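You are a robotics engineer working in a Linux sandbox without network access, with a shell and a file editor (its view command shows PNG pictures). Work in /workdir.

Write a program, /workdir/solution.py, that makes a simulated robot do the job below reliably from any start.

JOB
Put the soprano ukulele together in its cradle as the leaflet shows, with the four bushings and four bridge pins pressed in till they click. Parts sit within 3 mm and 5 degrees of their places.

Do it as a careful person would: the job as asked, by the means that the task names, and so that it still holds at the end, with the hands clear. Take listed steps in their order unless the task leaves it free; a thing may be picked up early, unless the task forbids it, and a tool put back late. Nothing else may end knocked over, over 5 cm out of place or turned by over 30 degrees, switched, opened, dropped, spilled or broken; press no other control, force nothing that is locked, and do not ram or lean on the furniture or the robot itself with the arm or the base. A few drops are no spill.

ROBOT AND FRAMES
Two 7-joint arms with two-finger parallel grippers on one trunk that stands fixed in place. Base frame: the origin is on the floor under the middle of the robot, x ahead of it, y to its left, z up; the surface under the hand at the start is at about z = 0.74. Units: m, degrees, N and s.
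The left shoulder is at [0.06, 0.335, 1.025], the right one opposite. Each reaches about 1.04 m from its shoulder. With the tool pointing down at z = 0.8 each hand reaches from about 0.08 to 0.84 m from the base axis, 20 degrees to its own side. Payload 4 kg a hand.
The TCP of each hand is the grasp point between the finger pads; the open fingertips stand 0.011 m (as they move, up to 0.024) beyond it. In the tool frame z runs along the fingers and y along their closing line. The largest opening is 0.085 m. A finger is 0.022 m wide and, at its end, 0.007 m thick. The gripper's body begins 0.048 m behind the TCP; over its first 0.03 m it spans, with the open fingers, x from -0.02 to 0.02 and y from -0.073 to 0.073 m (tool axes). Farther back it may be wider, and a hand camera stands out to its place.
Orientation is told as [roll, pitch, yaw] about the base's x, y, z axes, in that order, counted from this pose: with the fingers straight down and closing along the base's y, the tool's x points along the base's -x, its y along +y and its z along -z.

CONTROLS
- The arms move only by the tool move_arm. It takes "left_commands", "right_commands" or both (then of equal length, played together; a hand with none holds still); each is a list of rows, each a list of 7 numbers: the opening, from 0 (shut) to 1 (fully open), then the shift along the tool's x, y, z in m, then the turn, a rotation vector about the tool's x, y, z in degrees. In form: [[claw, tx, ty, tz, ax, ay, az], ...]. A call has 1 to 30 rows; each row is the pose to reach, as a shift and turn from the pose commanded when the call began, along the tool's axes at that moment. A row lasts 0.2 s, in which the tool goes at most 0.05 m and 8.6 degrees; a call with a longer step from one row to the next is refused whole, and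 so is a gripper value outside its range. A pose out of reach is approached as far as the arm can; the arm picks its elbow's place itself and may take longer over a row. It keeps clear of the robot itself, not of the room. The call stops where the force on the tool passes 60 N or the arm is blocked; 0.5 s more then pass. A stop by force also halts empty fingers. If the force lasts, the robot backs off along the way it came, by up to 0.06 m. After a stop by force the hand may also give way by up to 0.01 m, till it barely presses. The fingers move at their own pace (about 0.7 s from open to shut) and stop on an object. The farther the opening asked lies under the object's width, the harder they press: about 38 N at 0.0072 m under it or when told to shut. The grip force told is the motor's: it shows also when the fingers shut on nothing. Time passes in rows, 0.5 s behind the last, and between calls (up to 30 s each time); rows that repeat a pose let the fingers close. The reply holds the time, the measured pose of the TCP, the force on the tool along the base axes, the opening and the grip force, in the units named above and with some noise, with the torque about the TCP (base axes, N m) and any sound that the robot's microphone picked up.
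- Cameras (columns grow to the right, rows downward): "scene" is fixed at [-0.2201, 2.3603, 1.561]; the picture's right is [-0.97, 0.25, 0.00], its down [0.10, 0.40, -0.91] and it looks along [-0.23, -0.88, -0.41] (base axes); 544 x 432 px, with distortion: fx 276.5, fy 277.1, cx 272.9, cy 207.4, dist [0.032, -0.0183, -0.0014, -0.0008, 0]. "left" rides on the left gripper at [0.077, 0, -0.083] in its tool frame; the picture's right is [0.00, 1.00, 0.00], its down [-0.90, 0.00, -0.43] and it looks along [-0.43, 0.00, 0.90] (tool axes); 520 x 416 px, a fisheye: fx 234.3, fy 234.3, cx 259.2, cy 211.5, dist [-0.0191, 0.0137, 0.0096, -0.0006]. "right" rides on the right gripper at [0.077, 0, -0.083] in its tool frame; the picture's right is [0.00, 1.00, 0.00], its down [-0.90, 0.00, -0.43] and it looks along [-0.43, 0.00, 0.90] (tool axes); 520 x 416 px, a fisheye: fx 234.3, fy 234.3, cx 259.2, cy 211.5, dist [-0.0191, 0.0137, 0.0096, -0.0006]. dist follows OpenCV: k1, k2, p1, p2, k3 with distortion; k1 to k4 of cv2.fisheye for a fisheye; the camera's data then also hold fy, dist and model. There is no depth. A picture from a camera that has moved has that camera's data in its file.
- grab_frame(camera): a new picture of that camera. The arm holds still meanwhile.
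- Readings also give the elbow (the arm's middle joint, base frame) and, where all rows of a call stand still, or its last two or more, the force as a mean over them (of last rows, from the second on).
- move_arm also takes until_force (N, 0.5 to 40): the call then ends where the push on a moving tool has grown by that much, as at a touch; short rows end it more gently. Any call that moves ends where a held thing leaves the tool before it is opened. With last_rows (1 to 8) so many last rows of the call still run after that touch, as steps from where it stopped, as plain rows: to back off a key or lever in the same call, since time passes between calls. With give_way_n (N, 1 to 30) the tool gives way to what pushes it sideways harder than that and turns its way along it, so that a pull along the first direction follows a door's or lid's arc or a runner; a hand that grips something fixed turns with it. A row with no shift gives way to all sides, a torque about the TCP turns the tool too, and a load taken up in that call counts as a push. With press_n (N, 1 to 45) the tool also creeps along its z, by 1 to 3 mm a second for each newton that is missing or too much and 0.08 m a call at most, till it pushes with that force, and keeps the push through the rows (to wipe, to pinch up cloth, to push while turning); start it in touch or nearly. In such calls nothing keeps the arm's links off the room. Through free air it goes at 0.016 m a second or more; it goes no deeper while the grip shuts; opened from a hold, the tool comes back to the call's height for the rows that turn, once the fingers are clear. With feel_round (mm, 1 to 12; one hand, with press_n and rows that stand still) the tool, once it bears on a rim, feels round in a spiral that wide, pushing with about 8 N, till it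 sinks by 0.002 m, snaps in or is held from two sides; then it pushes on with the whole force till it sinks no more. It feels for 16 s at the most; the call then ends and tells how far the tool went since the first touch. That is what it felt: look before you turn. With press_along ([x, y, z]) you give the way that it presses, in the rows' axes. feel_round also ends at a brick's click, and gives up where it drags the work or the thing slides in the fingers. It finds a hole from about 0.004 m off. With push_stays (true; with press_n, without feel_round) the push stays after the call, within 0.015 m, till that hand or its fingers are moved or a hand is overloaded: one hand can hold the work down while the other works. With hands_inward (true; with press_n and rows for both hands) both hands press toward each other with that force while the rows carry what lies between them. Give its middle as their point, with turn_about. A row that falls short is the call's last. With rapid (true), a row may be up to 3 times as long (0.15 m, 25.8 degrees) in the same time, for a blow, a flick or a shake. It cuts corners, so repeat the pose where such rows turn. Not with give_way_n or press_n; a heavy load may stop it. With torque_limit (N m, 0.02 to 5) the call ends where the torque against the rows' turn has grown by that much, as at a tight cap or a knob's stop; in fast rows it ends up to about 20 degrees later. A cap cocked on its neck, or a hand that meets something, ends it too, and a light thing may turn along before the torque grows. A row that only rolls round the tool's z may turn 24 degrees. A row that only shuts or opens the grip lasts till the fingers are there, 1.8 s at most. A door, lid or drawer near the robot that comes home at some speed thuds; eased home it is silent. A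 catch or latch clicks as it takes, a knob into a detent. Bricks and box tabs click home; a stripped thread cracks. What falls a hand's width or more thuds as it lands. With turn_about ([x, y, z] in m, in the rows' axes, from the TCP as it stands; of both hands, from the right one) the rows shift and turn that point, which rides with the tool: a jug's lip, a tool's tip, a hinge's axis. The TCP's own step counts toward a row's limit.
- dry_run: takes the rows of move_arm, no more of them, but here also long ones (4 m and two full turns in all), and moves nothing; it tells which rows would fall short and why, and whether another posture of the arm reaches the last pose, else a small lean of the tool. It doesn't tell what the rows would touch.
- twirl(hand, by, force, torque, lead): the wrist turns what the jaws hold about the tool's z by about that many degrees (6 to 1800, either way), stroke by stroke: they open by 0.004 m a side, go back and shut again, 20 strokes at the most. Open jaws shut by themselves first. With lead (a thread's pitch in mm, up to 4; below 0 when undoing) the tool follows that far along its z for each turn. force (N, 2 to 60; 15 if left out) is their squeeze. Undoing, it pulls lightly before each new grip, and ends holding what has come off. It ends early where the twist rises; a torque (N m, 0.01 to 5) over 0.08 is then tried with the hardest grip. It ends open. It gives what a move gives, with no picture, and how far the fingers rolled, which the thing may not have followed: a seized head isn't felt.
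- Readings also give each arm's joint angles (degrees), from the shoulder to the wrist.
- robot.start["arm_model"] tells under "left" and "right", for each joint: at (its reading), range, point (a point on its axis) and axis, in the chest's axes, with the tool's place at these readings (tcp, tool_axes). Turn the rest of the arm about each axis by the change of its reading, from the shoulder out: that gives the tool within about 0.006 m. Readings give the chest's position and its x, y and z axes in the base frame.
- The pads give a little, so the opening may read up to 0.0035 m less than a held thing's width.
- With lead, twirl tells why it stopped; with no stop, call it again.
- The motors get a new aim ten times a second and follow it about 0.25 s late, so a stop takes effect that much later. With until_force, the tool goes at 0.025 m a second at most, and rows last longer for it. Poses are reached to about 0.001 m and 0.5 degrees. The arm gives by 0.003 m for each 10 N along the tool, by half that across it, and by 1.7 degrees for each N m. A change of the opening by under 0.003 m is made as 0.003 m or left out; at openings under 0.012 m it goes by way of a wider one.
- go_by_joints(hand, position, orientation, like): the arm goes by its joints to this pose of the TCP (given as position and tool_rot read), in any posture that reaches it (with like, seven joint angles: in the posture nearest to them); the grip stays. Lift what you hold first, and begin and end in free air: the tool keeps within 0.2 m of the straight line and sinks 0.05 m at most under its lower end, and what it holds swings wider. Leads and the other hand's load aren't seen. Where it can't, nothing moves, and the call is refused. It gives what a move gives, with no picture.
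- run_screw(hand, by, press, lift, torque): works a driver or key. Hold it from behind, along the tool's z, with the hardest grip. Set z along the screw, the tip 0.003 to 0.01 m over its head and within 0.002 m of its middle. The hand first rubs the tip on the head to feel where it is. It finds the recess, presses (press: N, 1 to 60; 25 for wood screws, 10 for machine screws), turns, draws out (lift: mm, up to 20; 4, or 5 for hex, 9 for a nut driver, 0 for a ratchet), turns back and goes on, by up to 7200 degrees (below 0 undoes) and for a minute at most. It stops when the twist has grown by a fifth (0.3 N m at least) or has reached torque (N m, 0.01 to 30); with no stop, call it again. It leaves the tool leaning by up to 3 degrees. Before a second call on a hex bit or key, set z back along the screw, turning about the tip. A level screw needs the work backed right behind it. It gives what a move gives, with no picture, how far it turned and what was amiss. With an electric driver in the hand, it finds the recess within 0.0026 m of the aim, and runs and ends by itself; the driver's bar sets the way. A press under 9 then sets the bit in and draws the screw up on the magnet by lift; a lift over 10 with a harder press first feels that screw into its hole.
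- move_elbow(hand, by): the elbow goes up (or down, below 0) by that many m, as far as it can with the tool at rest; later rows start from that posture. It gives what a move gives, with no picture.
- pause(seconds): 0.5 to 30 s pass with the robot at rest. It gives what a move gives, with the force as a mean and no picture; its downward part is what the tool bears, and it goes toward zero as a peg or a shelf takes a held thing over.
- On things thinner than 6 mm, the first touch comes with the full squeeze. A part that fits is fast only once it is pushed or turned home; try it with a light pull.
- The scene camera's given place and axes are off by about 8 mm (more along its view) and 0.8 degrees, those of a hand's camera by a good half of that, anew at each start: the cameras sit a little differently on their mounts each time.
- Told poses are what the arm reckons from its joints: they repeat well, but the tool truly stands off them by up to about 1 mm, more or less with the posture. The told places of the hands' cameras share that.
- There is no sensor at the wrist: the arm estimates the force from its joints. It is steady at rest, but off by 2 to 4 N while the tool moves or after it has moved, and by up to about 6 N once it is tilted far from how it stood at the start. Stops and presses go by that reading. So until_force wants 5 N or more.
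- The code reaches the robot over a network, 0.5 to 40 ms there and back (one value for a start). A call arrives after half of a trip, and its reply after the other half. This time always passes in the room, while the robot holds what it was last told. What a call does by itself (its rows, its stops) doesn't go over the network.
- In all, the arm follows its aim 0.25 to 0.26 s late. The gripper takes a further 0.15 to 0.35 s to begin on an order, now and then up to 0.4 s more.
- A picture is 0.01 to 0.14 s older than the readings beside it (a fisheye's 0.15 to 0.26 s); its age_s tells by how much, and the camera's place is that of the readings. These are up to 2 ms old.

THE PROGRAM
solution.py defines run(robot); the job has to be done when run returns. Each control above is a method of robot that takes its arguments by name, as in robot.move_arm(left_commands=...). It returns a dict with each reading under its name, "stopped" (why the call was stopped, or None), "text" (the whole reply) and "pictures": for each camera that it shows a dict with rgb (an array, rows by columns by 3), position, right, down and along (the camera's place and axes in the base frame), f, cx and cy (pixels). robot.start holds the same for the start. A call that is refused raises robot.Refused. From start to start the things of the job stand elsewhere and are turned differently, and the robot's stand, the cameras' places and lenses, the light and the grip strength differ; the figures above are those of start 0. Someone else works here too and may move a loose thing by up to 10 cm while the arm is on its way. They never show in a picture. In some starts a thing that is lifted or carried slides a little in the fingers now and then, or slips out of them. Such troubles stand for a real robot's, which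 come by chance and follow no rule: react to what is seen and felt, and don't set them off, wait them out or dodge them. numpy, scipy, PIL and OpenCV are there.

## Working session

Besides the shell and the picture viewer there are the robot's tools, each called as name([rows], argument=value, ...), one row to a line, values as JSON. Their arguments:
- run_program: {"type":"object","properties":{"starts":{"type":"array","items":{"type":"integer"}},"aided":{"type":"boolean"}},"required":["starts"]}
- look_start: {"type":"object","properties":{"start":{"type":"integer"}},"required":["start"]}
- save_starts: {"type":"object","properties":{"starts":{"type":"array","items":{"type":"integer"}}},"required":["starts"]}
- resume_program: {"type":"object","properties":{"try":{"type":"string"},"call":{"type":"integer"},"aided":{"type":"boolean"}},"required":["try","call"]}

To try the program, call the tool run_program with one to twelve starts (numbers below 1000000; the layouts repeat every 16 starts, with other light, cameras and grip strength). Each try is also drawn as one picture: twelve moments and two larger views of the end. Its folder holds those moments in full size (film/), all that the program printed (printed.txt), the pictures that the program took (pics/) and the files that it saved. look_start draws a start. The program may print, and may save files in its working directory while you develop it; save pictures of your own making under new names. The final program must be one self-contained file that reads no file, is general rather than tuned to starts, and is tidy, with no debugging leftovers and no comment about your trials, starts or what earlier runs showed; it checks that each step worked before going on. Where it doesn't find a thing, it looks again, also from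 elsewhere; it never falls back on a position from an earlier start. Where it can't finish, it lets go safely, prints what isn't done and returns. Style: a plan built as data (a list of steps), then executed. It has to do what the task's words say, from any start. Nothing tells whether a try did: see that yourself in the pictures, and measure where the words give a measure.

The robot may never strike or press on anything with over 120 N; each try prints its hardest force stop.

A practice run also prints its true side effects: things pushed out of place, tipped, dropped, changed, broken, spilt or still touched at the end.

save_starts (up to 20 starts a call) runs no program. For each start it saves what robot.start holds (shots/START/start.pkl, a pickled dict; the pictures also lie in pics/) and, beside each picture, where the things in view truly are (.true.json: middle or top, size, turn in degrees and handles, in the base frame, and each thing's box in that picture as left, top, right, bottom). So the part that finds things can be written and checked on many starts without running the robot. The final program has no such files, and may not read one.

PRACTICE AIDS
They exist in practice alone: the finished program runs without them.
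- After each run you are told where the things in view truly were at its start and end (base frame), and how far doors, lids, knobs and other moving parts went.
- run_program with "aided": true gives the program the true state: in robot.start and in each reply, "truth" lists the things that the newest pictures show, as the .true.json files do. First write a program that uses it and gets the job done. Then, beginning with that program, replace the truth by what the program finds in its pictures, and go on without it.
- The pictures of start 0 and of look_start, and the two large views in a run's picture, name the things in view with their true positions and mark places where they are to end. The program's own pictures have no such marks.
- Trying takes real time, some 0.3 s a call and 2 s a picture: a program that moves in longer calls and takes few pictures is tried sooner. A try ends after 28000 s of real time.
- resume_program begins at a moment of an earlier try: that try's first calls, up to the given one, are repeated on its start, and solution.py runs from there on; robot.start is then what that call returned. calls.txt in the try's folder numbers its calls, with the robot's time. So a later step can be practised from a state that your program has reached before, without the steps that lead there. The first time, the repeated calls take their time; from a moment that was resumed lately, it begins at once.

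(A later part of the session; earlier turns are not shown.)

```bash
cd /workdir; ls; ls src dev runs; wc -l src/* dev/*.py; cat src/10_geometry.py src/20_vision.py
```

```text
__pycache__
dev
pics
runs
shots
solution.py
src
start0
v
dev:
base0.py
base1.py
build.sh
cal3.pkl
cal3b.pkl
d3.py
devtools.py
e1.py
e10.py
e11.py
e12.py
e13.py
e14.py
e2.py
e3.py
e4.py
e5.py
e6.py
e7.py
e8.py
e9.py
edge.py
geo3.pkl
harness.py
kin.py
m_all.py
m_body.py
mont.py
pinmap.py
pins.pkl
pins.py
sift_cal.py
t.py
t2.py
t_search.py
t_tint.py
vis.py

runs:
002_start3
003_start3
004_start3
005_start3
006_start1
006_start8
007_start14
008_start14
009_start14
010_start14
011_start14
012_start14
013_start14
014_start14
015_start14
016_start14
017_start0
017_start2
017_start5
017_start8
018_start1
018_start10
018_start11
018_start12
018_start13
018_start14
018_start15
018_start3
018_start4
018_start6
018_start7
018_start9
019_start14

src:
10_geometry.py
20_vision.py
30_shapes.py
33_kit.py
35_search.py
40_hand.py
50_bench.py
    82 src/10_geometry.py
   272 src/20_vision.py
   114 src/30_shapes.py
   123 src/33_kit.py
   134 src/35_search.py
   180 src/40_hand.py
    74 src/50_bench.py
    42 dev/base0.py
    55 dev/base1.py
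     4 dev/d3.py
    87 dev/devtools.py
    11 dev/e1.py
    24 dev/e10.py
    46 dev/e11.py
    46 dev/e12.py
    14 dev/e13.py
    14 dev/e14.py
    31 dev/e2.py
    71 dev/e3.py
    42 dev/e4.py
     7 dev/e5.py
    30 dev/e6.py
    15 dev/e7.py
    48 dev/e8.py
    61 dev/e9.py
    90 dev/edge.py
    52 dev/harness.py
    25 dev/kin.py
    89 dev/m_all.py
    21 dev/m_body.py
    11 dev/mont.py
    13 dev/pinmap.py
    12 dev/pins.py
    45 dev/sift_cal.py
     9 dev/t.py
    30 dev/t2.py
    12 dev/t_search.py
    10 dev/t_tint.py
    47 dev/vis.py
  2093 total
import copy
from collections import namedtuple
from dataclasses import dataclass, field
from functools import cached_property, reduce

import cv2
import numpy as np
from scipy import ndimage, optimize
from scipy.spatial.transform import Rotation


# ---------------------------------------------------------------- geometry

X, Y, Z = np.eye(3)


def pose(position=(0, 0, 0), rotation=np.eye(3)):
    T = np.eye(4)
    T[:3, :3], T[:3, 3] = rotation, position
    return T


def shift(x=0.0, y=0.0, z=0.0):
    return pose((x, y, z))


def turn(axis, degrees):
    """A turn about a unit axis through the origin."""
    a = np.radians(degrees)
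    K = np.array([[0, -axis[2], axis[1]], [axis[2], 0, -axis[0]], [-axis[1], axis[0], 0]])
    return pose(rotation=np.eye(3) + np.sin(a) * K + (1 - np.cos(a)) * K @ K)


def nudge(six):
    """The pose given by a shift and a rotation vector in degrees."""
    return pose(six[:3], Rotation.from_rotvec(six[3:6], degrees=True).as_matrix())


def as_six(T):
    return np.r_[T[:3, 3], Rotation.from_matrix(T[:3, :3]).as_rotvec(degrees=True)]


def inv(T):
    return pose(-T[:3, :3].T @ T[:3, 3], T[:3, :3].T)


def apply(T, points):
    return np.asarray(points, float) @ T[:3, :3].T + T[:3, 3]


def norm(vectors):
    return np.sqrt(np.einsum("...i,...i", vectors, vectors))


def unit(vectors):
    return vectors / (norm(vectors)[..., None] + 1e-12)


def angle_between(a, b):
    return np.degrees(np.arccos(np.clip(unit(a) @ unit(b), -1, 1)))


def heading(vector):
    return np.degrees(np.arctan2(vector[1], vector[0]))


def gap_between(A, B):
    """How far apart two poses are: (millimetres, degrees)."""
    six = as_six(inv(A) @ B)
    return norm(six[:3]), norm(six[3:])


def roll_of(T):
    """The share of a turn that is about its own z, from -180 to 180 degrees."""
    return np.degrees(np.arctan2(T[1, 0] - T[0, 1], T[0, 0] + T[1, 1]))


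def at_height(T, z):
    return shift(z=z - T[2, 3]) @ T


DOWN = turn(Y, 180)     # the tool pointing down, its camera on the robot's side


# ---------------------------------------------------------------- pictures and edge fitting

# Mixes of red, green and blue in which one material stands out from its surroundings.
GREY = (0.33, 0.34, 0.33)
RED = (1.0, 0.0, 0.0)
GREEN = (0.0, 1.0, 0.0)
BONE = (0.0, 0.0, 1.0)
WOOD = (0.85, -1.0, 0.0)
BRASS = (-0.15, 1.0, -1.0)

# Kinds of edge: the mix rises or falls outward, or is a thin bright or dark line.
RISE, FALL, BRIGHT_LINE, DARK_LINE = 1, -1, 2, -2

Edges = namedtuple("Edges", "points along outward mix kind")


@dataclass(eq=False)
class Solid:
    """A convex solid, and the kind of edge that it makes against its background, if it makes any."""
    corners: np.ndarray
    mix: tuple = None
    kind: int = FALL


def fingertip(gap):
    """How far the fingertips stand beyond the TCP at an opening."""
    return np.sqrt(57.5 ** 2 - (gap / 2 - 5.5) ** 2) - 33.15


def hand_blocks(gap):
    """Boxes, in the tool's frame, round the parts of the hand that its camera sees: (low, high)."""
    tip, half = fingertip(gap), gap / 2
    blocks = [((-22, -78, -200), (22, 78, -54))]
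    for near, inner, outer, back in ((10, half + 0.3, half + 9, 0), (9, half + 8, half + 15, 5),
                                     (14, half, 78, 44), (20, min(half, 28), 78, 56)):
        blocks += [((-12, inner, -200), (near, outer, tip - back)), ((-12, -outer, -200), (near, -inner, tip - back))]
    return np.array(blocks)


class View:
    """A picture from a hand's fisheye camera, with the place it was taken from."""

    def __init__(self, picture, hand):
        self.hand, self.gap = hand, hand.gap
        self.rgb = np.asarray(picture["rgb"], np.float32)
        axes = np.array([picture["right"], picture["down"], picture["along"]], float).T
        self.told = pose(np.array(picture["position"]) * 1000, Rotation.from_matrix(axes).as_matrix())
        self.focal = np.array([picture["f"], picture.get("fy", picture["f"])])
        self.centre = np.array([picture["cx"], picture["cy"]])
        self.bend = np.r_[np.array(picture["dist"])[3::-1], 1]
        self.mixes = {}
        self.covers = []        # outlines, in pixels, of things that hide what is looked for

    @property
    def tool(self):
        return self.told @ inv(self.hand.told_mount)

    @property
    def camera(self):
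        return self.tool @ self.hand.mount

    def lens(self, points):
        """Pixels of points given in the camera's frame."""
        radius = norm(points[..., :2]) + 1e-9
        angle = np.arctan2(radius, points[..., 2])
        bent = angle * np.polyval(self.bend, angle ** 2)
        return points[..., :2] * (bent / radius)[..., None] * self.focal + self.centre

    def pixels(self, points):
        return self.lens(apply(inv(self.camera), points))

    def rays(self, px):
        """The directions, in the room, in which some pixels look."""
        flat = (np.asarray(px, float) - self.centre) / self.focal
        angle = bent = norm(flat)[..., None]
        for _ in range(6):
            angle = bent / np.polyval(self.bend, angle ** 2)
        return np.concatenate([unit(flat) * np.sin(angle), np.cos(angle)], -1) @ self.camera[:3, :3].T

    def sees(self, points, rim=6):
        """Which points, in the camera's frame, lie in the picture and not behind the hand."""
        px = self.lens(points)
        height, width = self.rgb.shape[:2]
        seen = (points[..., 2] > 0) & (norm(px - self.centre) < width / 2 - rim)
        seen &= (px[..., 1] > rim) & (px[..., 1] < height - rim)
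        slopes = 1 / np.float32(np.moveaxis(points @ self.hand.mount[:3, :3].T + 1e-9, -1, 0))
        for block in np.float32(hand_blocks(self.gap) - self.hand.mount[:3, 3]):
            spans = [(low * slope, high * slope) for low, high, slope in zip(*block, slopes)]
            enter = reduce(np.maximum, (np.minimum(*span) for span in spans))
            leave = reduce(np.minimum, (np.maximum(*span) for span in spans))
            seen &= (enter > leave) | (enter > 1)
        for outline in self.covers:
            seen &= ~inside_convex(outline, px)
        return seen

    def behind(self, shape, place):
        """The same picture, less what a shape at some place hides."""
        view = copy.copy(self)
        view.covers = self.covers + [hull(self.pixels(apply(place, solid.corners))) for solid in shape.solids]
        return view

    def sample(self, mix, px):
        if mix not in self.mixes:
            mixed = (self.rgb * self.hand.balance) @ np.array(mix)
            self.mixes[mix] = cv2.GaussianBlur(mixed, (0, 0), 0.6)
        return ndimage.map_coordinates(self.mixes[mix], [px[..., 1], px[..., 0]], order=1, mode="nearest")

    def colours(self, points):
        """The colours at a grid of points of the room, and which of them are in sight."""
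        local = apply(inv(self.camera), points)
        px = self.lens(local).astype(np.float32)
        colours = cv2.remap(self.rgb, px[..., 0], px[..., 1], cv2.INTER_LINEAR)
        return colours * self.hand.balance, self.sees(local)


@dataclass
class Shape:
    """What a thing looks like: convex solids give its outline, marks lie on its upper side."""
    solids: list = field(default_factory=list)
    marks: list = field(default_factory=list)
    spacing: float = 2.0

    @cached_property
    def corners(self):
        return np.vstack([solid.corners for solid in self.solids] or [mark.points for mark in self.marks])

    @cached_property
    def middle(self):
        return (self.corners.min(0) + self.corners.max(0)) / 2

    def edges(self, eye):
        """The edges that show from a point given in the shape's frame."""
        return (self.marks if eye[2] > 0 else []) + self.outline(eye)

    def outline(self, eye):
        if not any(solid.mix for solid in self.solids):
            return []
        ahead = unit(unit(self.corners - eye).mean(0))
        across = np.linalg.svd(ahead[None])[2][1:]

        def flat(points):
            return (points - eye) @ across.T / np.maximum((points - eye) @ ahead, 1)[:, None]

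        rings = [s.corners[cv2.convexHull(np.float32(flat(s.corners) * 1000), returnPoints=False)[:, 0]]
                 for s in self.solids]
        outlines, found = [flat(ring) for ring in rings], []
        for solid, ring in zip(self.solids, rings):
            if solid.mix is None:
                continue
            sides = np.roll(ring, -1, 0) - ring
            ends = np.cumsum(norm(sides))
            spots = np.arange(self.spacing / 2, ends[-1], self.spacing)
            side = np.searchsorted(ends, spots)
            along = unit(sides[side])
            points = ring[side] + sides[side] - along * (ends[side] - spots)[:, None]
            outward = unit(np.cross(along, points - eye))
            outward *= np.sign(((points - solid.corners.mean(0)) * outward).sum(1))[:, None]
            free = angle_sine(along, points - eye) > 0.35
            beside = flat(points + 0.6 * outward)
            for other, outline in zip(rings, outlines):
                if other is not ring and (outline.max(0) > beside.min(0)).all() and (outline.min(0) < beside.max(0)).all():
                    free &= ~inside_convex(outline, beside)
            found.append(Edges(points[free], along[free], outward[free], solid.mix, solid.kind))
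        return merged(found)


def merged(marks):
    """The same edges, those of one mix and kind joined."""
    kinds = dict.fromkeys((m.mix, m.kind) for m in marks)
    return [Edges(*(np.vstack([m[k] for m in marks if (m.mix, m.kind) == key]) for k in range(3)), *key)
            for key in kinds]


def angle_sine(a, b):
    return norm(np.cross(unit(a), unit(b)))


def hull(points):
    """The outline of some points, seen from above."""
    return cv2.convexHull(np.float32(points[:, :2]).copy())[:, 0].astype(float)


def inside_convex(ring, points):
    sides, to = np.roll(ring, -1, 0) - ring, points[..., None, :] - ring
    turns = sides[:, 0] * to[..., 1] - sides[:, 1] * to[..., 0]
    return (turns > 0).all(-1) | (turns < 0).all(-1)


def match_edges(view, shape, place, reach):
    """Pairs the visible edge points of a shape with the picture's edges within reach (pixels).

    place is the shape's pose in the camera's frame. Returns the points, the pixels found for
    them, the directions searched and weights, which are zero where there is no edge.
    """
    found = [(np.zeros((0, 3)), np.zeros((0, 2)), np.zeros((0, 2)), np.zeros(0))]
    steps = np.arange(-reach - 2, reach + 2.01, 0.5)
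    for edges in shape.edges(inv(place)[:3, 3]):
        seen = view.sees(apply(place, edges.points + 0.8 * edges.outward))
        if not seen.any():
            continue
        points = edges.points[seen]
        px, further, outside = (view.lens(apply(place, points + 0.1 * d))
                                for d in (0, edges.along[seen], edges.outward[seen]))
        tangent = unit(further - px)
        normal = tangent[:, ::-1] * (-1, 1)
        normal *= np.sign((normal * (outside - px)).sum(1))[:, None]
        line = px[:, None] + steps[:, None] * normal[:, None]
        profile = np.mean([view.sample(edges.mix, line + k * tangent[:, None]) for k in (-1, 0, 1)], 0)
        if abs(edges.kind) == 1:
            answer = (profile[:, 5:-1] - profile[:, 1:-5]) * edges.kind / 2
        else:
            answer = (2 * profile[:, 3:-3] - profile[:, 6:] - profile[:, :-6]) * edges.kind / 4
        before, middle, after = answer[:, :-2], answer[:, 1:-1], answer[:, 2:]
        merit = np.where((middle >= before) & (middle > after), middle, 0)
        merit = merit * np.exp(-0.5 * (steps[4:-4] / (0.8 * reach)) ** 2)
        best = np.arange(len(points)), merit.argmax(1)
        a, b, c = before[best], middle[best], after[best]
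        offset = steps[4:-4][best[1]] + 0.25 * np.clip((a - c) / np.minimum(a - 2 * b + c, -1e-6), -2, 2)
        weight = np.where(merit[best] > 1.2, np.minimum(b / 6, 1), 0)
        found.append((points, px + offset[:, None] * normal, normal, weight))
    return [np.concatenate(column) for column in zip(*found)]


def refine(sights, spread, reaches):
    """Finds the parameters, near zero, that lay shapes onto the edges in their pictures.

    sights are (view, shape, place), place giving the shape's pose in the camera's frame for some
    parameters; spread says how far each parameter is expected from zero. Returns the parameters
    and, for each sight, how many edge points were in view and how many of them fit.
    """
    spread = np.maximum(np.array(spread, float), 1e-4)
    x, loose = np.zeros(len(spread)), np.flatnonzero(spread > 1e-3)

    def misfits(x):
        return [((view.lens(apply(place(x), points)) - px) * normal).sum(1)
                for (view, _, place), (points, px, normal, _) in zip(sights, matches)]

    for reach in reaches:
        matches = [match_edges(view, shape, place(x), reach) for view, shape, place in sights]
        strength = np.concatenate([m[3] for m in matches])
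        misfit = np.concatenate(misfits(x))
        slopes = np.zeros((len(misfit), len(x)))
        for k in loose:
            slopes[:, k] = (np.concatenate(misfits(x + 0.01 * np.eye(len(x))[k])) - misfit) / 0.01
        step = np.zeros(len(x))
        for width in (0.8, 0.5, 0.3, 0.25, 0.25):
            weight = 3 * strength / (1 + ((misfit + slopes @ step) / (width * reach)) ** 2) ** 2
            step = -np.linalg.solve(slopes.T @ (weight[:, None] * slopes) + np.diag(spread ** -2),
                                    slopes.T @ (weight * misfit) + x / spread ** 2)
        x = x + step
    return x, [(len(r), float((m[3] * (abs(r) < 0.8)).sum())) for r, m in zip(misfits(x), matches)]


Fit = namedtuple("Fit", "pose score scores")
NEAR, WIDE = (3, 2, 2), (8, 6, 4, 3, 2, 2)


def fit(views, shape, guess, spread, reaches=WIDE, axes=None):
    """The pose of a shape near a guess, and the share of its edges that the pictures confirm.

    spread holds the doubt in the guess: shifts along some axes, then turns about them. Unless
    given, these are the room's axes through the shape's middle.
    """
    if axes is None:
        axes = pose(apply(guess, shape.middle))
    local = inv(axes) @ guess
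    sights = [(view, shape, lambda x, eye=inv(view.camera) @ axes: eye @ nudge(x) @ local) for view in views]
    x, counts = refine(sights, spread, reaches)
    seen, fitting = np.array(counts).T
    return Fit(axes @ nudge(x) @ local, fitting.sum() / max(seen.sum(), 16), fitting / np.maximum(seen, 16))
```

```bash
cd /workdir; cat src/30_shapes.py src/33_kit.py src/35_search.py
```

```text
# ---------------------------------------------------------------- the kit's shapes
# Every part has its own frame: x across the strings, y toward the tail, z up, origin on its top.

def line(a, b, count, mix, kind, trim=1.5):
    """Edge points from a to b in a level plane; outward is to the right of the way."""
    a, b = np.array(a, float), np.array(b, float)
    along = unit(b - a)
    points = np.linspace(a + trim * along, b - trim * along, count)
    return Edges(points, np.tile(along, (count, 1)), np.tile(np.cross(along, Z), (count, 1)), mix, kind)


def circle(x, y, radius, count, mix, kind):
    a = np.arange(count) * 2 * np.pi / count
    outward = np.c_[np.cos(a), np.sin(a), 0 * a]
    return Edges(radius * outward + (x, y, 0), np.cross(Z, outward), outward, mix, kind)


def rectangle(x, y0, y1, mix, kind, count):
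    return [line((-x, y0, 0), (x, y0, 0), count, mix, kind), line((x, y1, 0), (-x, y1, 0), count, mix, kind),
            line((x, y0, 0), (x, y1, 0), 3, mix, kind, 0.9), line((-x, y1, 0), (-x, y0, 0), 3, mix, kind, 0.9)]


def mirrored(points):
    points = np.array(points, float)
    return np.vstack([points, points * (-1, 1, 1)])


def prism(half_outline, top, bottom):
    return mirrored([(x, y, z) for x, y in half_outline for z in (top, bottom)])


def rounded(sections):
    """A solid with a flat top through half ellipses, each given as (y, half width, depth)."""
    return mirrored([(width * np.cos(a), y, -depth * np.sin(a))
                     for y, width, depth in sections for a in np.radians(range(0, 91, 15))])


def lathed(profile, x=0.0, y=0.0):
    a = np.arange(24) * np.pi / 12
    return np.vstack([np.c_[x + r * np.cos(a), y + r * np.sin(a), z + 0 * a] for r, z in profile])


def finger_shape(gap):
    """The outline of the open fingertips, in the tool's frame turned over."""
    marks, tip = [], fingertip(gap)
    for side in (-1, 1):
        inner, outer = side * gap / 2, side * (gap / 2 + 8.3)
        for a, b, outward, count in (((-8, inner, tip), (5, inner, tip), Z, 8),
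                                     ((-11, inner, tip - 3), (-11, inner, tip - 19), -side * Y, 8),
                                     ((8.3, inner + 2 * side, tip), (8.3, outer - 2 * side, tip), Z, 3)):
            points = np.linspace(a, b, count)
            marks.append(Edges(apply(DOWN, points), apply(DOWN, np.tile(unit(points[1] - points[0]), (count, 1))),
                               apply(DOWN, np.tile(outward, (count, 1))), RED, RISE))
    return Shape(marks=merged(marks))


STRINGS = (-19.5, -6.5, 6.5, 19.5)
POSTS = [(x, y) for y in (-207.95, -243.25) for x in (16.25, -16.25)]

BODY_OUTLINE = [(0, -72.4), (20, -71.5), (40, -66), (53, -56), (59, -44), (61, -30), (58.6, -15), (53.6, 0),
                (50, 20), (52, 30), (59.6, 45), (69.4, 60), (77.4, 75), (83.4, 90), (84.5, 105), (82, 120),
                (74.6, 135), (65, 145), (52, 153), (34, 158), (0, 161)]
ROSETTE = [circle(0, 0, 21.75, 40, GREY, RISE), circle(0, 0, 24.9, 50, GREY, DARK_LINE),
           circle(0, 0, 32.5, 60, GREY, DARK_LINE)]
MORTISE = [line((10.85, -58.85, 0), (-10.85, -58.85, 0), 10, GREY, RISE, 2),
           line((7.2, -72, 0), (10.85, -58.85, 0), 6, GREY, RISE, 2),
           line((-10.85, -58.85, 0), (-7.2, -72, 0), 6, GREY, RISE, 2)]
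BODY_HOLES = [circle(x, 112, 2.03, 12, GREY, RISE) for x in STRINGS]
BODY = Shape(marks=merged(ROSETTE + MORTISE + BODY_HOLES))

NECK_SOLIDS = [
    Solid(rounded([(0, 21.05, 17), (-171.8, 17.3, 13.5)]), WOOD),
    Solid(mirrored([(6.4, 0, 0), (10.6, 13.95, 0), (3.7, 0, -39), (7.6, 12.5, -39)]), WOOD),
    Solid(rounded([(0, 21.05, 39), (-10, 20.8, 39), (-38, 20.2, 17)])),
    Solid(prism([(17.3, -171), (17.3, -184)], 0, -14)),
    Solid(prism([(17.3, -183), (25.75, -194.5), (28.6, -262.5), (13, -268.35), (0, -270.6)], -3.15, -13), WOOD),
]
NECK_KEYS = [Solid(prism([(47.5, y - 8), (47.5, y + 8)], -16, -24)) for y in (-207.95, -243.25)]
NECK_DOWELS = [Solid(lathed([(1.8, 0), (1.8, 4.6), (1.1, 5.6)], 0, y), WOOD, RISE) for y in (-26.0, -92.8)]
NECK_POSTS = [Solid(lathed([(2.45, -3), (2.45, 11.6)], x, y)) for x, y in POSTS]
NECK = Shape(NECK_SOLIDS + NECK_KEYS + NECK_DOWELS + NECK_POSTS, spacing=3.0)
HEAD = Shape(NECK_SOLIDS[3:] + NECK_KEYS + NECK_POSTS, spacing=1.5)

FRETS = [345 * (1 - 2 ** (-k / 12)) for k in range(1, 16)]
FRETBOARD = Shape([Solid(prism([(17.25, 0), (21.9, 211)], 0, -5), GREY, RISE)],
                  merged([line((-14, y, 0.5), (14, y, 0.5), 6, GREY, BRIGHT_LINE) for y in FRETS]
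                         + [circle(0, y, 2.1, 12, GREY, RISE) for y in (78.85, 145.6)]), 4.0)

BRIDGE = Shape([Solid(prism([(35.9, -12.85), (35.9, 12.85)], 0, -8), GREEN, RISE)],
               merged([circle(x, 5, 2.2, 10, RED, RISE) for x in STRINGS]
                      + [circle(x, 0, 2.0, 10, RED, RISE) for x in (-31, 31)]
                      + rectangle(27.5, -8.8, -5.1, RED, RISE, 14)))



def bone_block(length, width, height):
    """A white block, of which the top is much brighter than the sides."""
    return Shape([Solid(prism([(length / 2, -width / 2), (length / 2, width / 2)], 0, -height))],
                 merged(rectangle(length / 2, -width / 2, width / 2, BONE, FALL, int(length / 2))))


NUT = bone_block(34, 4.9, 11)
SADDLE = bone_block(53.6, 2.9, 10)

BUSHING = Shape([Solid(lathed([(5.75, 0), (5.75, -6)]), BRASS), Solid(lathed([(6.65, -5.3), (6.65, -6.9)]), BRASS)],
                [circle(0, 0, 3.05, 14, BRASS, RISE)], 1.0)

# A pin's origin is the middle of its ball; it points down.
PIN_LENGTH = 21.2
PIN = Shape([Solid(lathed([(3.45 * np.cos(a), 3.7 * np.sin(a)) for a in np.radians(range(-75, 91, 15))]), BONE),
             Solid(lathed([(2.9, -3.9), (2.9, -4.9)]), BONE),
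             Solid(lathed([(1.85, -3), (1.55, -18.2), (0.9, -PIN_LENGTH)]), BONE)], spacing=0.8)


# ---------------------------------------------------------------- the parts and the workboard

# Mixes of the logarithms of red, green and blue in which a material stands out in any light.
PALE, YELLOW, REDDISH, DARK_RED = (0, 0, 1), (0, 0.7, -0.7), (1, -1, 0), (1.3, -1.7, 0.1)


@dataclass(eq=False)
class Kind:
    """A kind of part: how it looks, how it may lie and how it is held."""
    name: str
    side: str               # the hand that fits it
    shape: Shape
    tint: tuple
    grip: tuple             # x, y, z of the fingertips' middle and the yaw of the tool
    width: float            # between the fingers
    lyings: tuple = (0,)    # how far it may be tipped about its x when it lies about
    period: int = 360       # the turn about its z that leaves it the same, 0 if any does
    least: float = 0.5      # the share of its edges that a picture has to confirm

    def lying(self, tip):
        """Its pose when it lies tipped on a floor, with its middle over the origin."""
        corners = apply(turn(X, tip), self.shape.corners)
        middle = (corners.min(0) + corners.max(0)) / 2
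        return shift(-middle[0], -middle[1], -corners[:, 2].min()) @ turn(X, tip)


NECKS = Kind("neck", "right", NECK, REDDISH, (0, -95, -14, -90), 38.0, lyings=(0, 4))
FRETBOARDS = Kind("fretboard", "left", FRETBOARD, DARK_RED, (0, 110, -4.3, 90), 40.0)
NUTS = Kind("nut", "right", NUT, PALE, (0, 0, -4.5, 180), 5.2, period=180)
BUSHINGS = Kind("bushing", "right", BUSHING, YELLOW, (0, 0, -4.5, 180), 12.3, period=0)
BRIDGES = Kind("bridge", "left", BRIDGE, DARK_RED, (0, 0, -6.5, 180), 26.0, least=0.35)
SADDLES = Kind("saddle", "left", SADDLE, PALE, (0, 0, -4, 180), 3.2, period=180)
PINS = Kind("pin", "left", PIN, PALE, (0, 0, 0, 0), 7.0, lyings=(83,), period=0, least=0.55)


@dataclass(eq=False)
class Part:
    """One part, and where it was last seen."""
    kind: Kind
    pose: np.ndarray
    fitted: bool = False

    @property
    def middle(self):
        return apply(self.pose, self.kind.shape.middle)


def box(x0, x1, y0, y1):
    return np.array([(x0, y0), (x1, y0), (x1, y1), (x0, y1)], float)


def disc(radius, x=0.0, y=0.0):
    return lathed([(radius, 0)], x, y)[:, :2]


def both_sides(half_outline):
    return np.vstack([half_outline, np.array(half_outline)[::-1] * (-1, 1)])


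# Outlines and heights, in the body's frame, of the workboard and what is fixed to it.
BOARD, TABLE = -55.2, -68.2
FIXTURES = [
    (box(-98.5, 202, -471, 288), BOARD),
    (both_sides(BODY_OUTLINE), 0),
    *[(disc(5.5, side * x, y), -35) for side in (-1, 1) for x, y in ((91.5, 107), (46, 162), (60.5, 10), (64, -46))],
    (box(-7, 7, -317, -276), -13.5),
    (box(138, 152, -350, -308), -28),
    *[(box(x - 4, x + 4, -106, -94), -47) for x in (131.5, 158.5)],
    *[(box(124, 180, y - 4, y + 4), -45) for y in (-13, 127)],
    (box(134, 150, -434, -417), -47),
    *[(disc(4, x, y), -47) for x, y in ((-53, -390.6), (-23, -435.6), (7, -390.6), (37, -435.6))],
    *[(box(x - 4, x + 4, 222, 257), -47) for x in (117, 157)],
    (box(-35, -11, 191, 208), -47),
    (box(-81.7, 54.3, 239, 259), -46.5),
]


class Relief:
    """A map of how high the workboard, its fixtures and some parts stand."""

    CELL, CORNER, SIZE = 0.5, np.array([-320, -640]), np.array([1280, 2360])

    def __init__(self, body, parts):
        self.body, self.parts = body, parts
        outlines = list(FIXTURES)
        for part in parts:
            for solid in part.kind.shape.solids:
                corners = apply(inv(body) @ part.pose, solid.corners)
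                outlines.append((hull(corners), corners[:, 2].max()))
        self.heights = np.full(self.SIZE[::-1], TABLE, np.float32)
        for outline, top in sorted(outlines, key=lambda item: item[1]):
            cv2.fillPoly(self.heights, [np.int32((outline - self.CORNER) / self.CELL * 16)], float(top), shift=4)

    def under(self, points):
        """The height in the room of what lies under some points."""
        cells = np.rint((apply(inv(self.body), points)[..., :2] - self.CORNER) / self.CELL)
        cells = np.clip(cells, 0, self.SIZE - 1).astype(int)
        return self.heights[cells[..., 1], cells[..., 0]] + self.body[2, 3]

    def gap(self, points):
        """By how much the lowest of some points clears what is under it."""
        return (points[..., 2] - self.under(points)).min(-1)

    def gap_under(self, shape, place):
        """By how much a shape clears what is under it."""
        gaps = []
        for solid in shape.solids:
            corners = apply(place, solid.corners)
            low, high, outline = corners.min(0), corners.max(0), hull(corners)
            grid = np.dstack(np.meshgrid(*(np.linspace(a, b, int((b - a) / 2) + 5) for a, b in zip(low[:2], high[:2]))))
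            grid = np.vstack([grid[inside_convex(outline + 0.8 * unit(outline.mean(0) - outline), grid)], outline.mean(0)])
            gaps.append(self.gap(np.c_[grid, np.full(len(grid), low[2])]))
        return min(gaps)

    def in_sight(self, eye, point):
        return self.gap(point + np.arange(8, 120)[:, None] * unit(eye - point)) > 0

    def on_bench(self, point):
        """Whether a point lies clear of the leaflet and of the things beyond the workboard's ends."""
        x, y, _ = apply(inv(self.body), point)
        return -280 < x < 235 and -570 < y < 480


# ---------------------------------------------------------------- searching in pictures

class Plot:
    """A level rectangle of the room, divided into square cells, on which pictures are laid out."""

    def __init__(self, frame, x_range, y_range, cell):
        self.frame, self.cell, self.corner = frame, cell, np.array([x_range[0], y_range[0]], float)
        x, y = np.meshgrid(np.arange(*x_range, cell), np.arange(*y_range, cell))
        self.points = apply(frame, np.dstack([x, y, 0 * x]))

    def place(self, column, row, yaw=0.0):
        return self.frame @ shift(*(self.corner + np.array([column, row]) * self.cell)) @ turn(Z, yaw)

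    def stencil(self, polygons, yaw, rim):
        """Some polygons turned about their origin, and a band of a width round them."""
        size = int((max(norm(np.array(p)).max() for p in polygons) + rim) / self.cell) + 2
        inner = np.zeros((2 * size + 1,) * 2, np.uint8)
        for polygon in polygons:
            corners = np.array(polygon) @ turn(Z, yaw)[:2, :2].T / self.cell + size
            cv2.fillPoly(inner, [np.int32(corners * 16)], 1, shift=4)
        distance = cv2.distanceTransform(1 - inner, cv2.DIST_L2, 3) * self.cell
        return np.float32(inner), np.float32((distance > 0) & (distance <= rim))

    def best(self, scores, yaws, count, apart):
        """The best places in a stack of score maps, one map for each yaw: (score, pose)."""
        top, found = np.max(scores, 0), []
        for _ in range(count):
            row, column = np.unravel_index(top.argmax(), top.shape)
            yaw = yaws[np.argmax([s[row, column] for s in scores])]
            found.append((float(top[row, column]), self.place(column, row, yaw)))
            cv2.circle(top, (int(column), int(row)), int(apart / self.cell), -9, -1)
        return found


def mean_under(stencil, values, seen):
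    """The mean of the seen values under a stencil, wherever it is put; unseen parts count for little."""
    total, area = (cv2.filter2D(np.float32(a), -1, stencil, borderType=cv2.BORDER_CONSTANT)
                   for a in (values * seen, seen))
    return total / np.maximum(area, 0.6 * stencil.sum())


def spot_body(view, height, near=None):
    """The likeliest place of the pale top with its dark sound hole: (score, pose)."""
    if near is None:
        plot, yaws = Plot(shift(z=height), (200, 1000), (-550, 550), 3.0), np.arange(-180, 180, 6)
    else:
        plot, yaws = Plot(near, (-130, 130), (-120, 200), 1.0), np.arange(-6, 7, 1.5)
    colours, seen = view.colours(plot.points)
    light = np.log(colours[..., 0] + colours[..., 1] + 8)
    light -= np.median(light[seen])
    hole, ring = plot.stencil([disc(19)], 0, 32)
    darkness = mean_under(ring, light, seen) - mean_under(hole, light, seen)
    scores = []
    for yaw in yaws:
        top, round_it = plot.stencil([both_sides(BODY_OUTLINE)], yaw, 15)
        paleness = mean_under(top, light, seen) - mean_under(round_it, light, seen)
        scores.append(np.minimum(paleness + 0.3 * darkness, 2 * darkness))
    return plot.best(scores, yaws, 1, 50)[0]


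Patch = namedtuple("Patch", "score pose view lying")


def spot(view, kind, lying, floor, reach, count):
    """Patches that have a part's colour and outline, near a point of a floor."""
    corners = apply(lying, kind.shape.corners)
    breadth, length = np.sort(np.ptp(corners[:, :2], axis=0))
    cell = float(np.clip(length / 60, 1.2, 4))
    plot = Plot(pose(floor + 0.7 * corners[:, 2].max() * Z), (-reach, reach), (-reach, reach), cell)
    colours, seen = view.colours(plot.points)
    tint = cv2.GaussianBlur(np.float32(np.log(colours + 6) @ kind.tint), (0, 0), 0.7)
    tint[~seen] = 9
    window = np.ones((int((breadth + 12) / cell) | 1,) * 2, np.uint8)
    contrast = np.minimum((tint - cv2.morphologyEx(tint, cv2.MORPH_OPEN, window)) / 0.4, 1) * seen
    outlines = [hull(apply(lying, solid.corners)) for solid in kind.shape.solids if solid not in NECK_KEYS]
    yaws = np.arange(0, 360, np.degrees(6 * cell / length))
    if kind.period == 180 or length < breadth + 1:
        yaws = yaws[yaws < (kind.period or 1)]
    scores = []
    for yaw in yaws:
        inner, rim = plot.stencil(outlines, yaw, 3 + cell)
        scores.append(cv2.filter2D(contrast, -1, inner / inner.sum() - rim / rim.sum(), borderType=cv2.BORDER_CONSTANT))
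    return [Patch(*found, view, lying) for found in plot.best(scores, yaws, count, 0.4 * length + 4) if found[0] > 0.2]


def shows(patch, part):
    """Whether a patch lies on the picture of a part."""
    outline = hull(patch.view.pixels(apply(part.pose, part.kind.shape.corners)))
    return cv2.pointPolygonTest(np.float32(outline), patch.view.pixels(patch.pose[:3, 3]).tolist(), True) > -3


def settlings(patch, kind, relief):
    """The poses in which a part would rest on something and be seen as a patch."""
    eye, top = patch.view.camera[:3, 3], 0.7 * apply(patch.lying, kind.shape.corners)[:, 2].max()
    sight = patch.pose[:3, 3] - eye
    floors = np.unique(relief.under(Plot(pose(patch.pose[:3, 3]), (-90, 90), (-90, 90), 2.5).points).round(1))
    places = [pose(eye + sight * (floor + top - eye[2]) / sight[2] - top * Z, patch.pose[:3, :3]) for floor in floors]
    gaps = [abs(relief.gap_under(kind.shape, place @ patch.lying)) for place in places]
    found = []
    for k in np.argsort(gaps):
        if gaps[k] < 3 and relief.on_bench(places[k][:3, 3]) and all(abs(floors[k] - T[2, 3]) > 4 for T in found):
            found.append(places[k])
    flips = (0, 180) if kind.period == 360 or kind is PINS else (0,)
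    return [place @ turn(Z, flip) @ patch.lying for place in found for flip in flips]


def recognise(views, kind, wanted, relief, decoys=(), floor=None, reach=260):
    """Up to so many parts of a kind that some pictures show and that are not known yet, the surest first."""
    patches = []
    for view in views:
        centre = np.r_[view.camera[:2, 3], relief.body[2, 3] + BOARD] if floor is None else floor
        for tip in kind.lyings:
            patches += spot(view, kind, kind.lying(tip), centre, reach, 10 if kind.tint == PALE else wanted + 2)
    known = [part for part in relief.parts if part.kind.tint == kind.tint] + [d for d in decoys if d.kind is kind]
    patches = sorted((p for p in patches if not any(shows(p, part) for part in known)), key=lambda p: -p.score)
    found = []
    while patches and (len(found) < wanted or patches[0].score > found[wanted - 1][0]):
        first = patches[0]
        alike = [p for p in patches if p.view is first.view and norm(p.pose[:3, 3] - first.pose[:3, 3]) < 8]
        fits = []
        for guess in (guess for patch in alike for guess in settlings(patch, kind, relief)):
            middle = apply(guess, kind.shape.middle)
            others = sorted((v for v in views if v is not first.view and relief.in_sight(v.camera[:3, 3], middle)
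                             and v.sees(apply(inv(v.camera), middle))), key=lambda v: norm(v.camera[:3, 3] - middle))
            fits.append(fit([first.view] + others[:1], kind.shape, guess, [3, 3, 1.5, 0.3, 0.3, 5], (7, 5, 3, 2, 2)))
        patches = [p for p in patches if not any(p is q for q in alike)]
        best = max(fits, key=lambda f: f.score, default=None)
        if best and best.score > kind.least:
            part = Part(kind, best.pose)
            patches = [p for p in patches if not shows(p, part)]
            found = sorted(found + [(first.score * best.score, part)], key=lambda item: -item[0])
    return [part for _, part in found[:wanted]], [s for s, _ in found]
```

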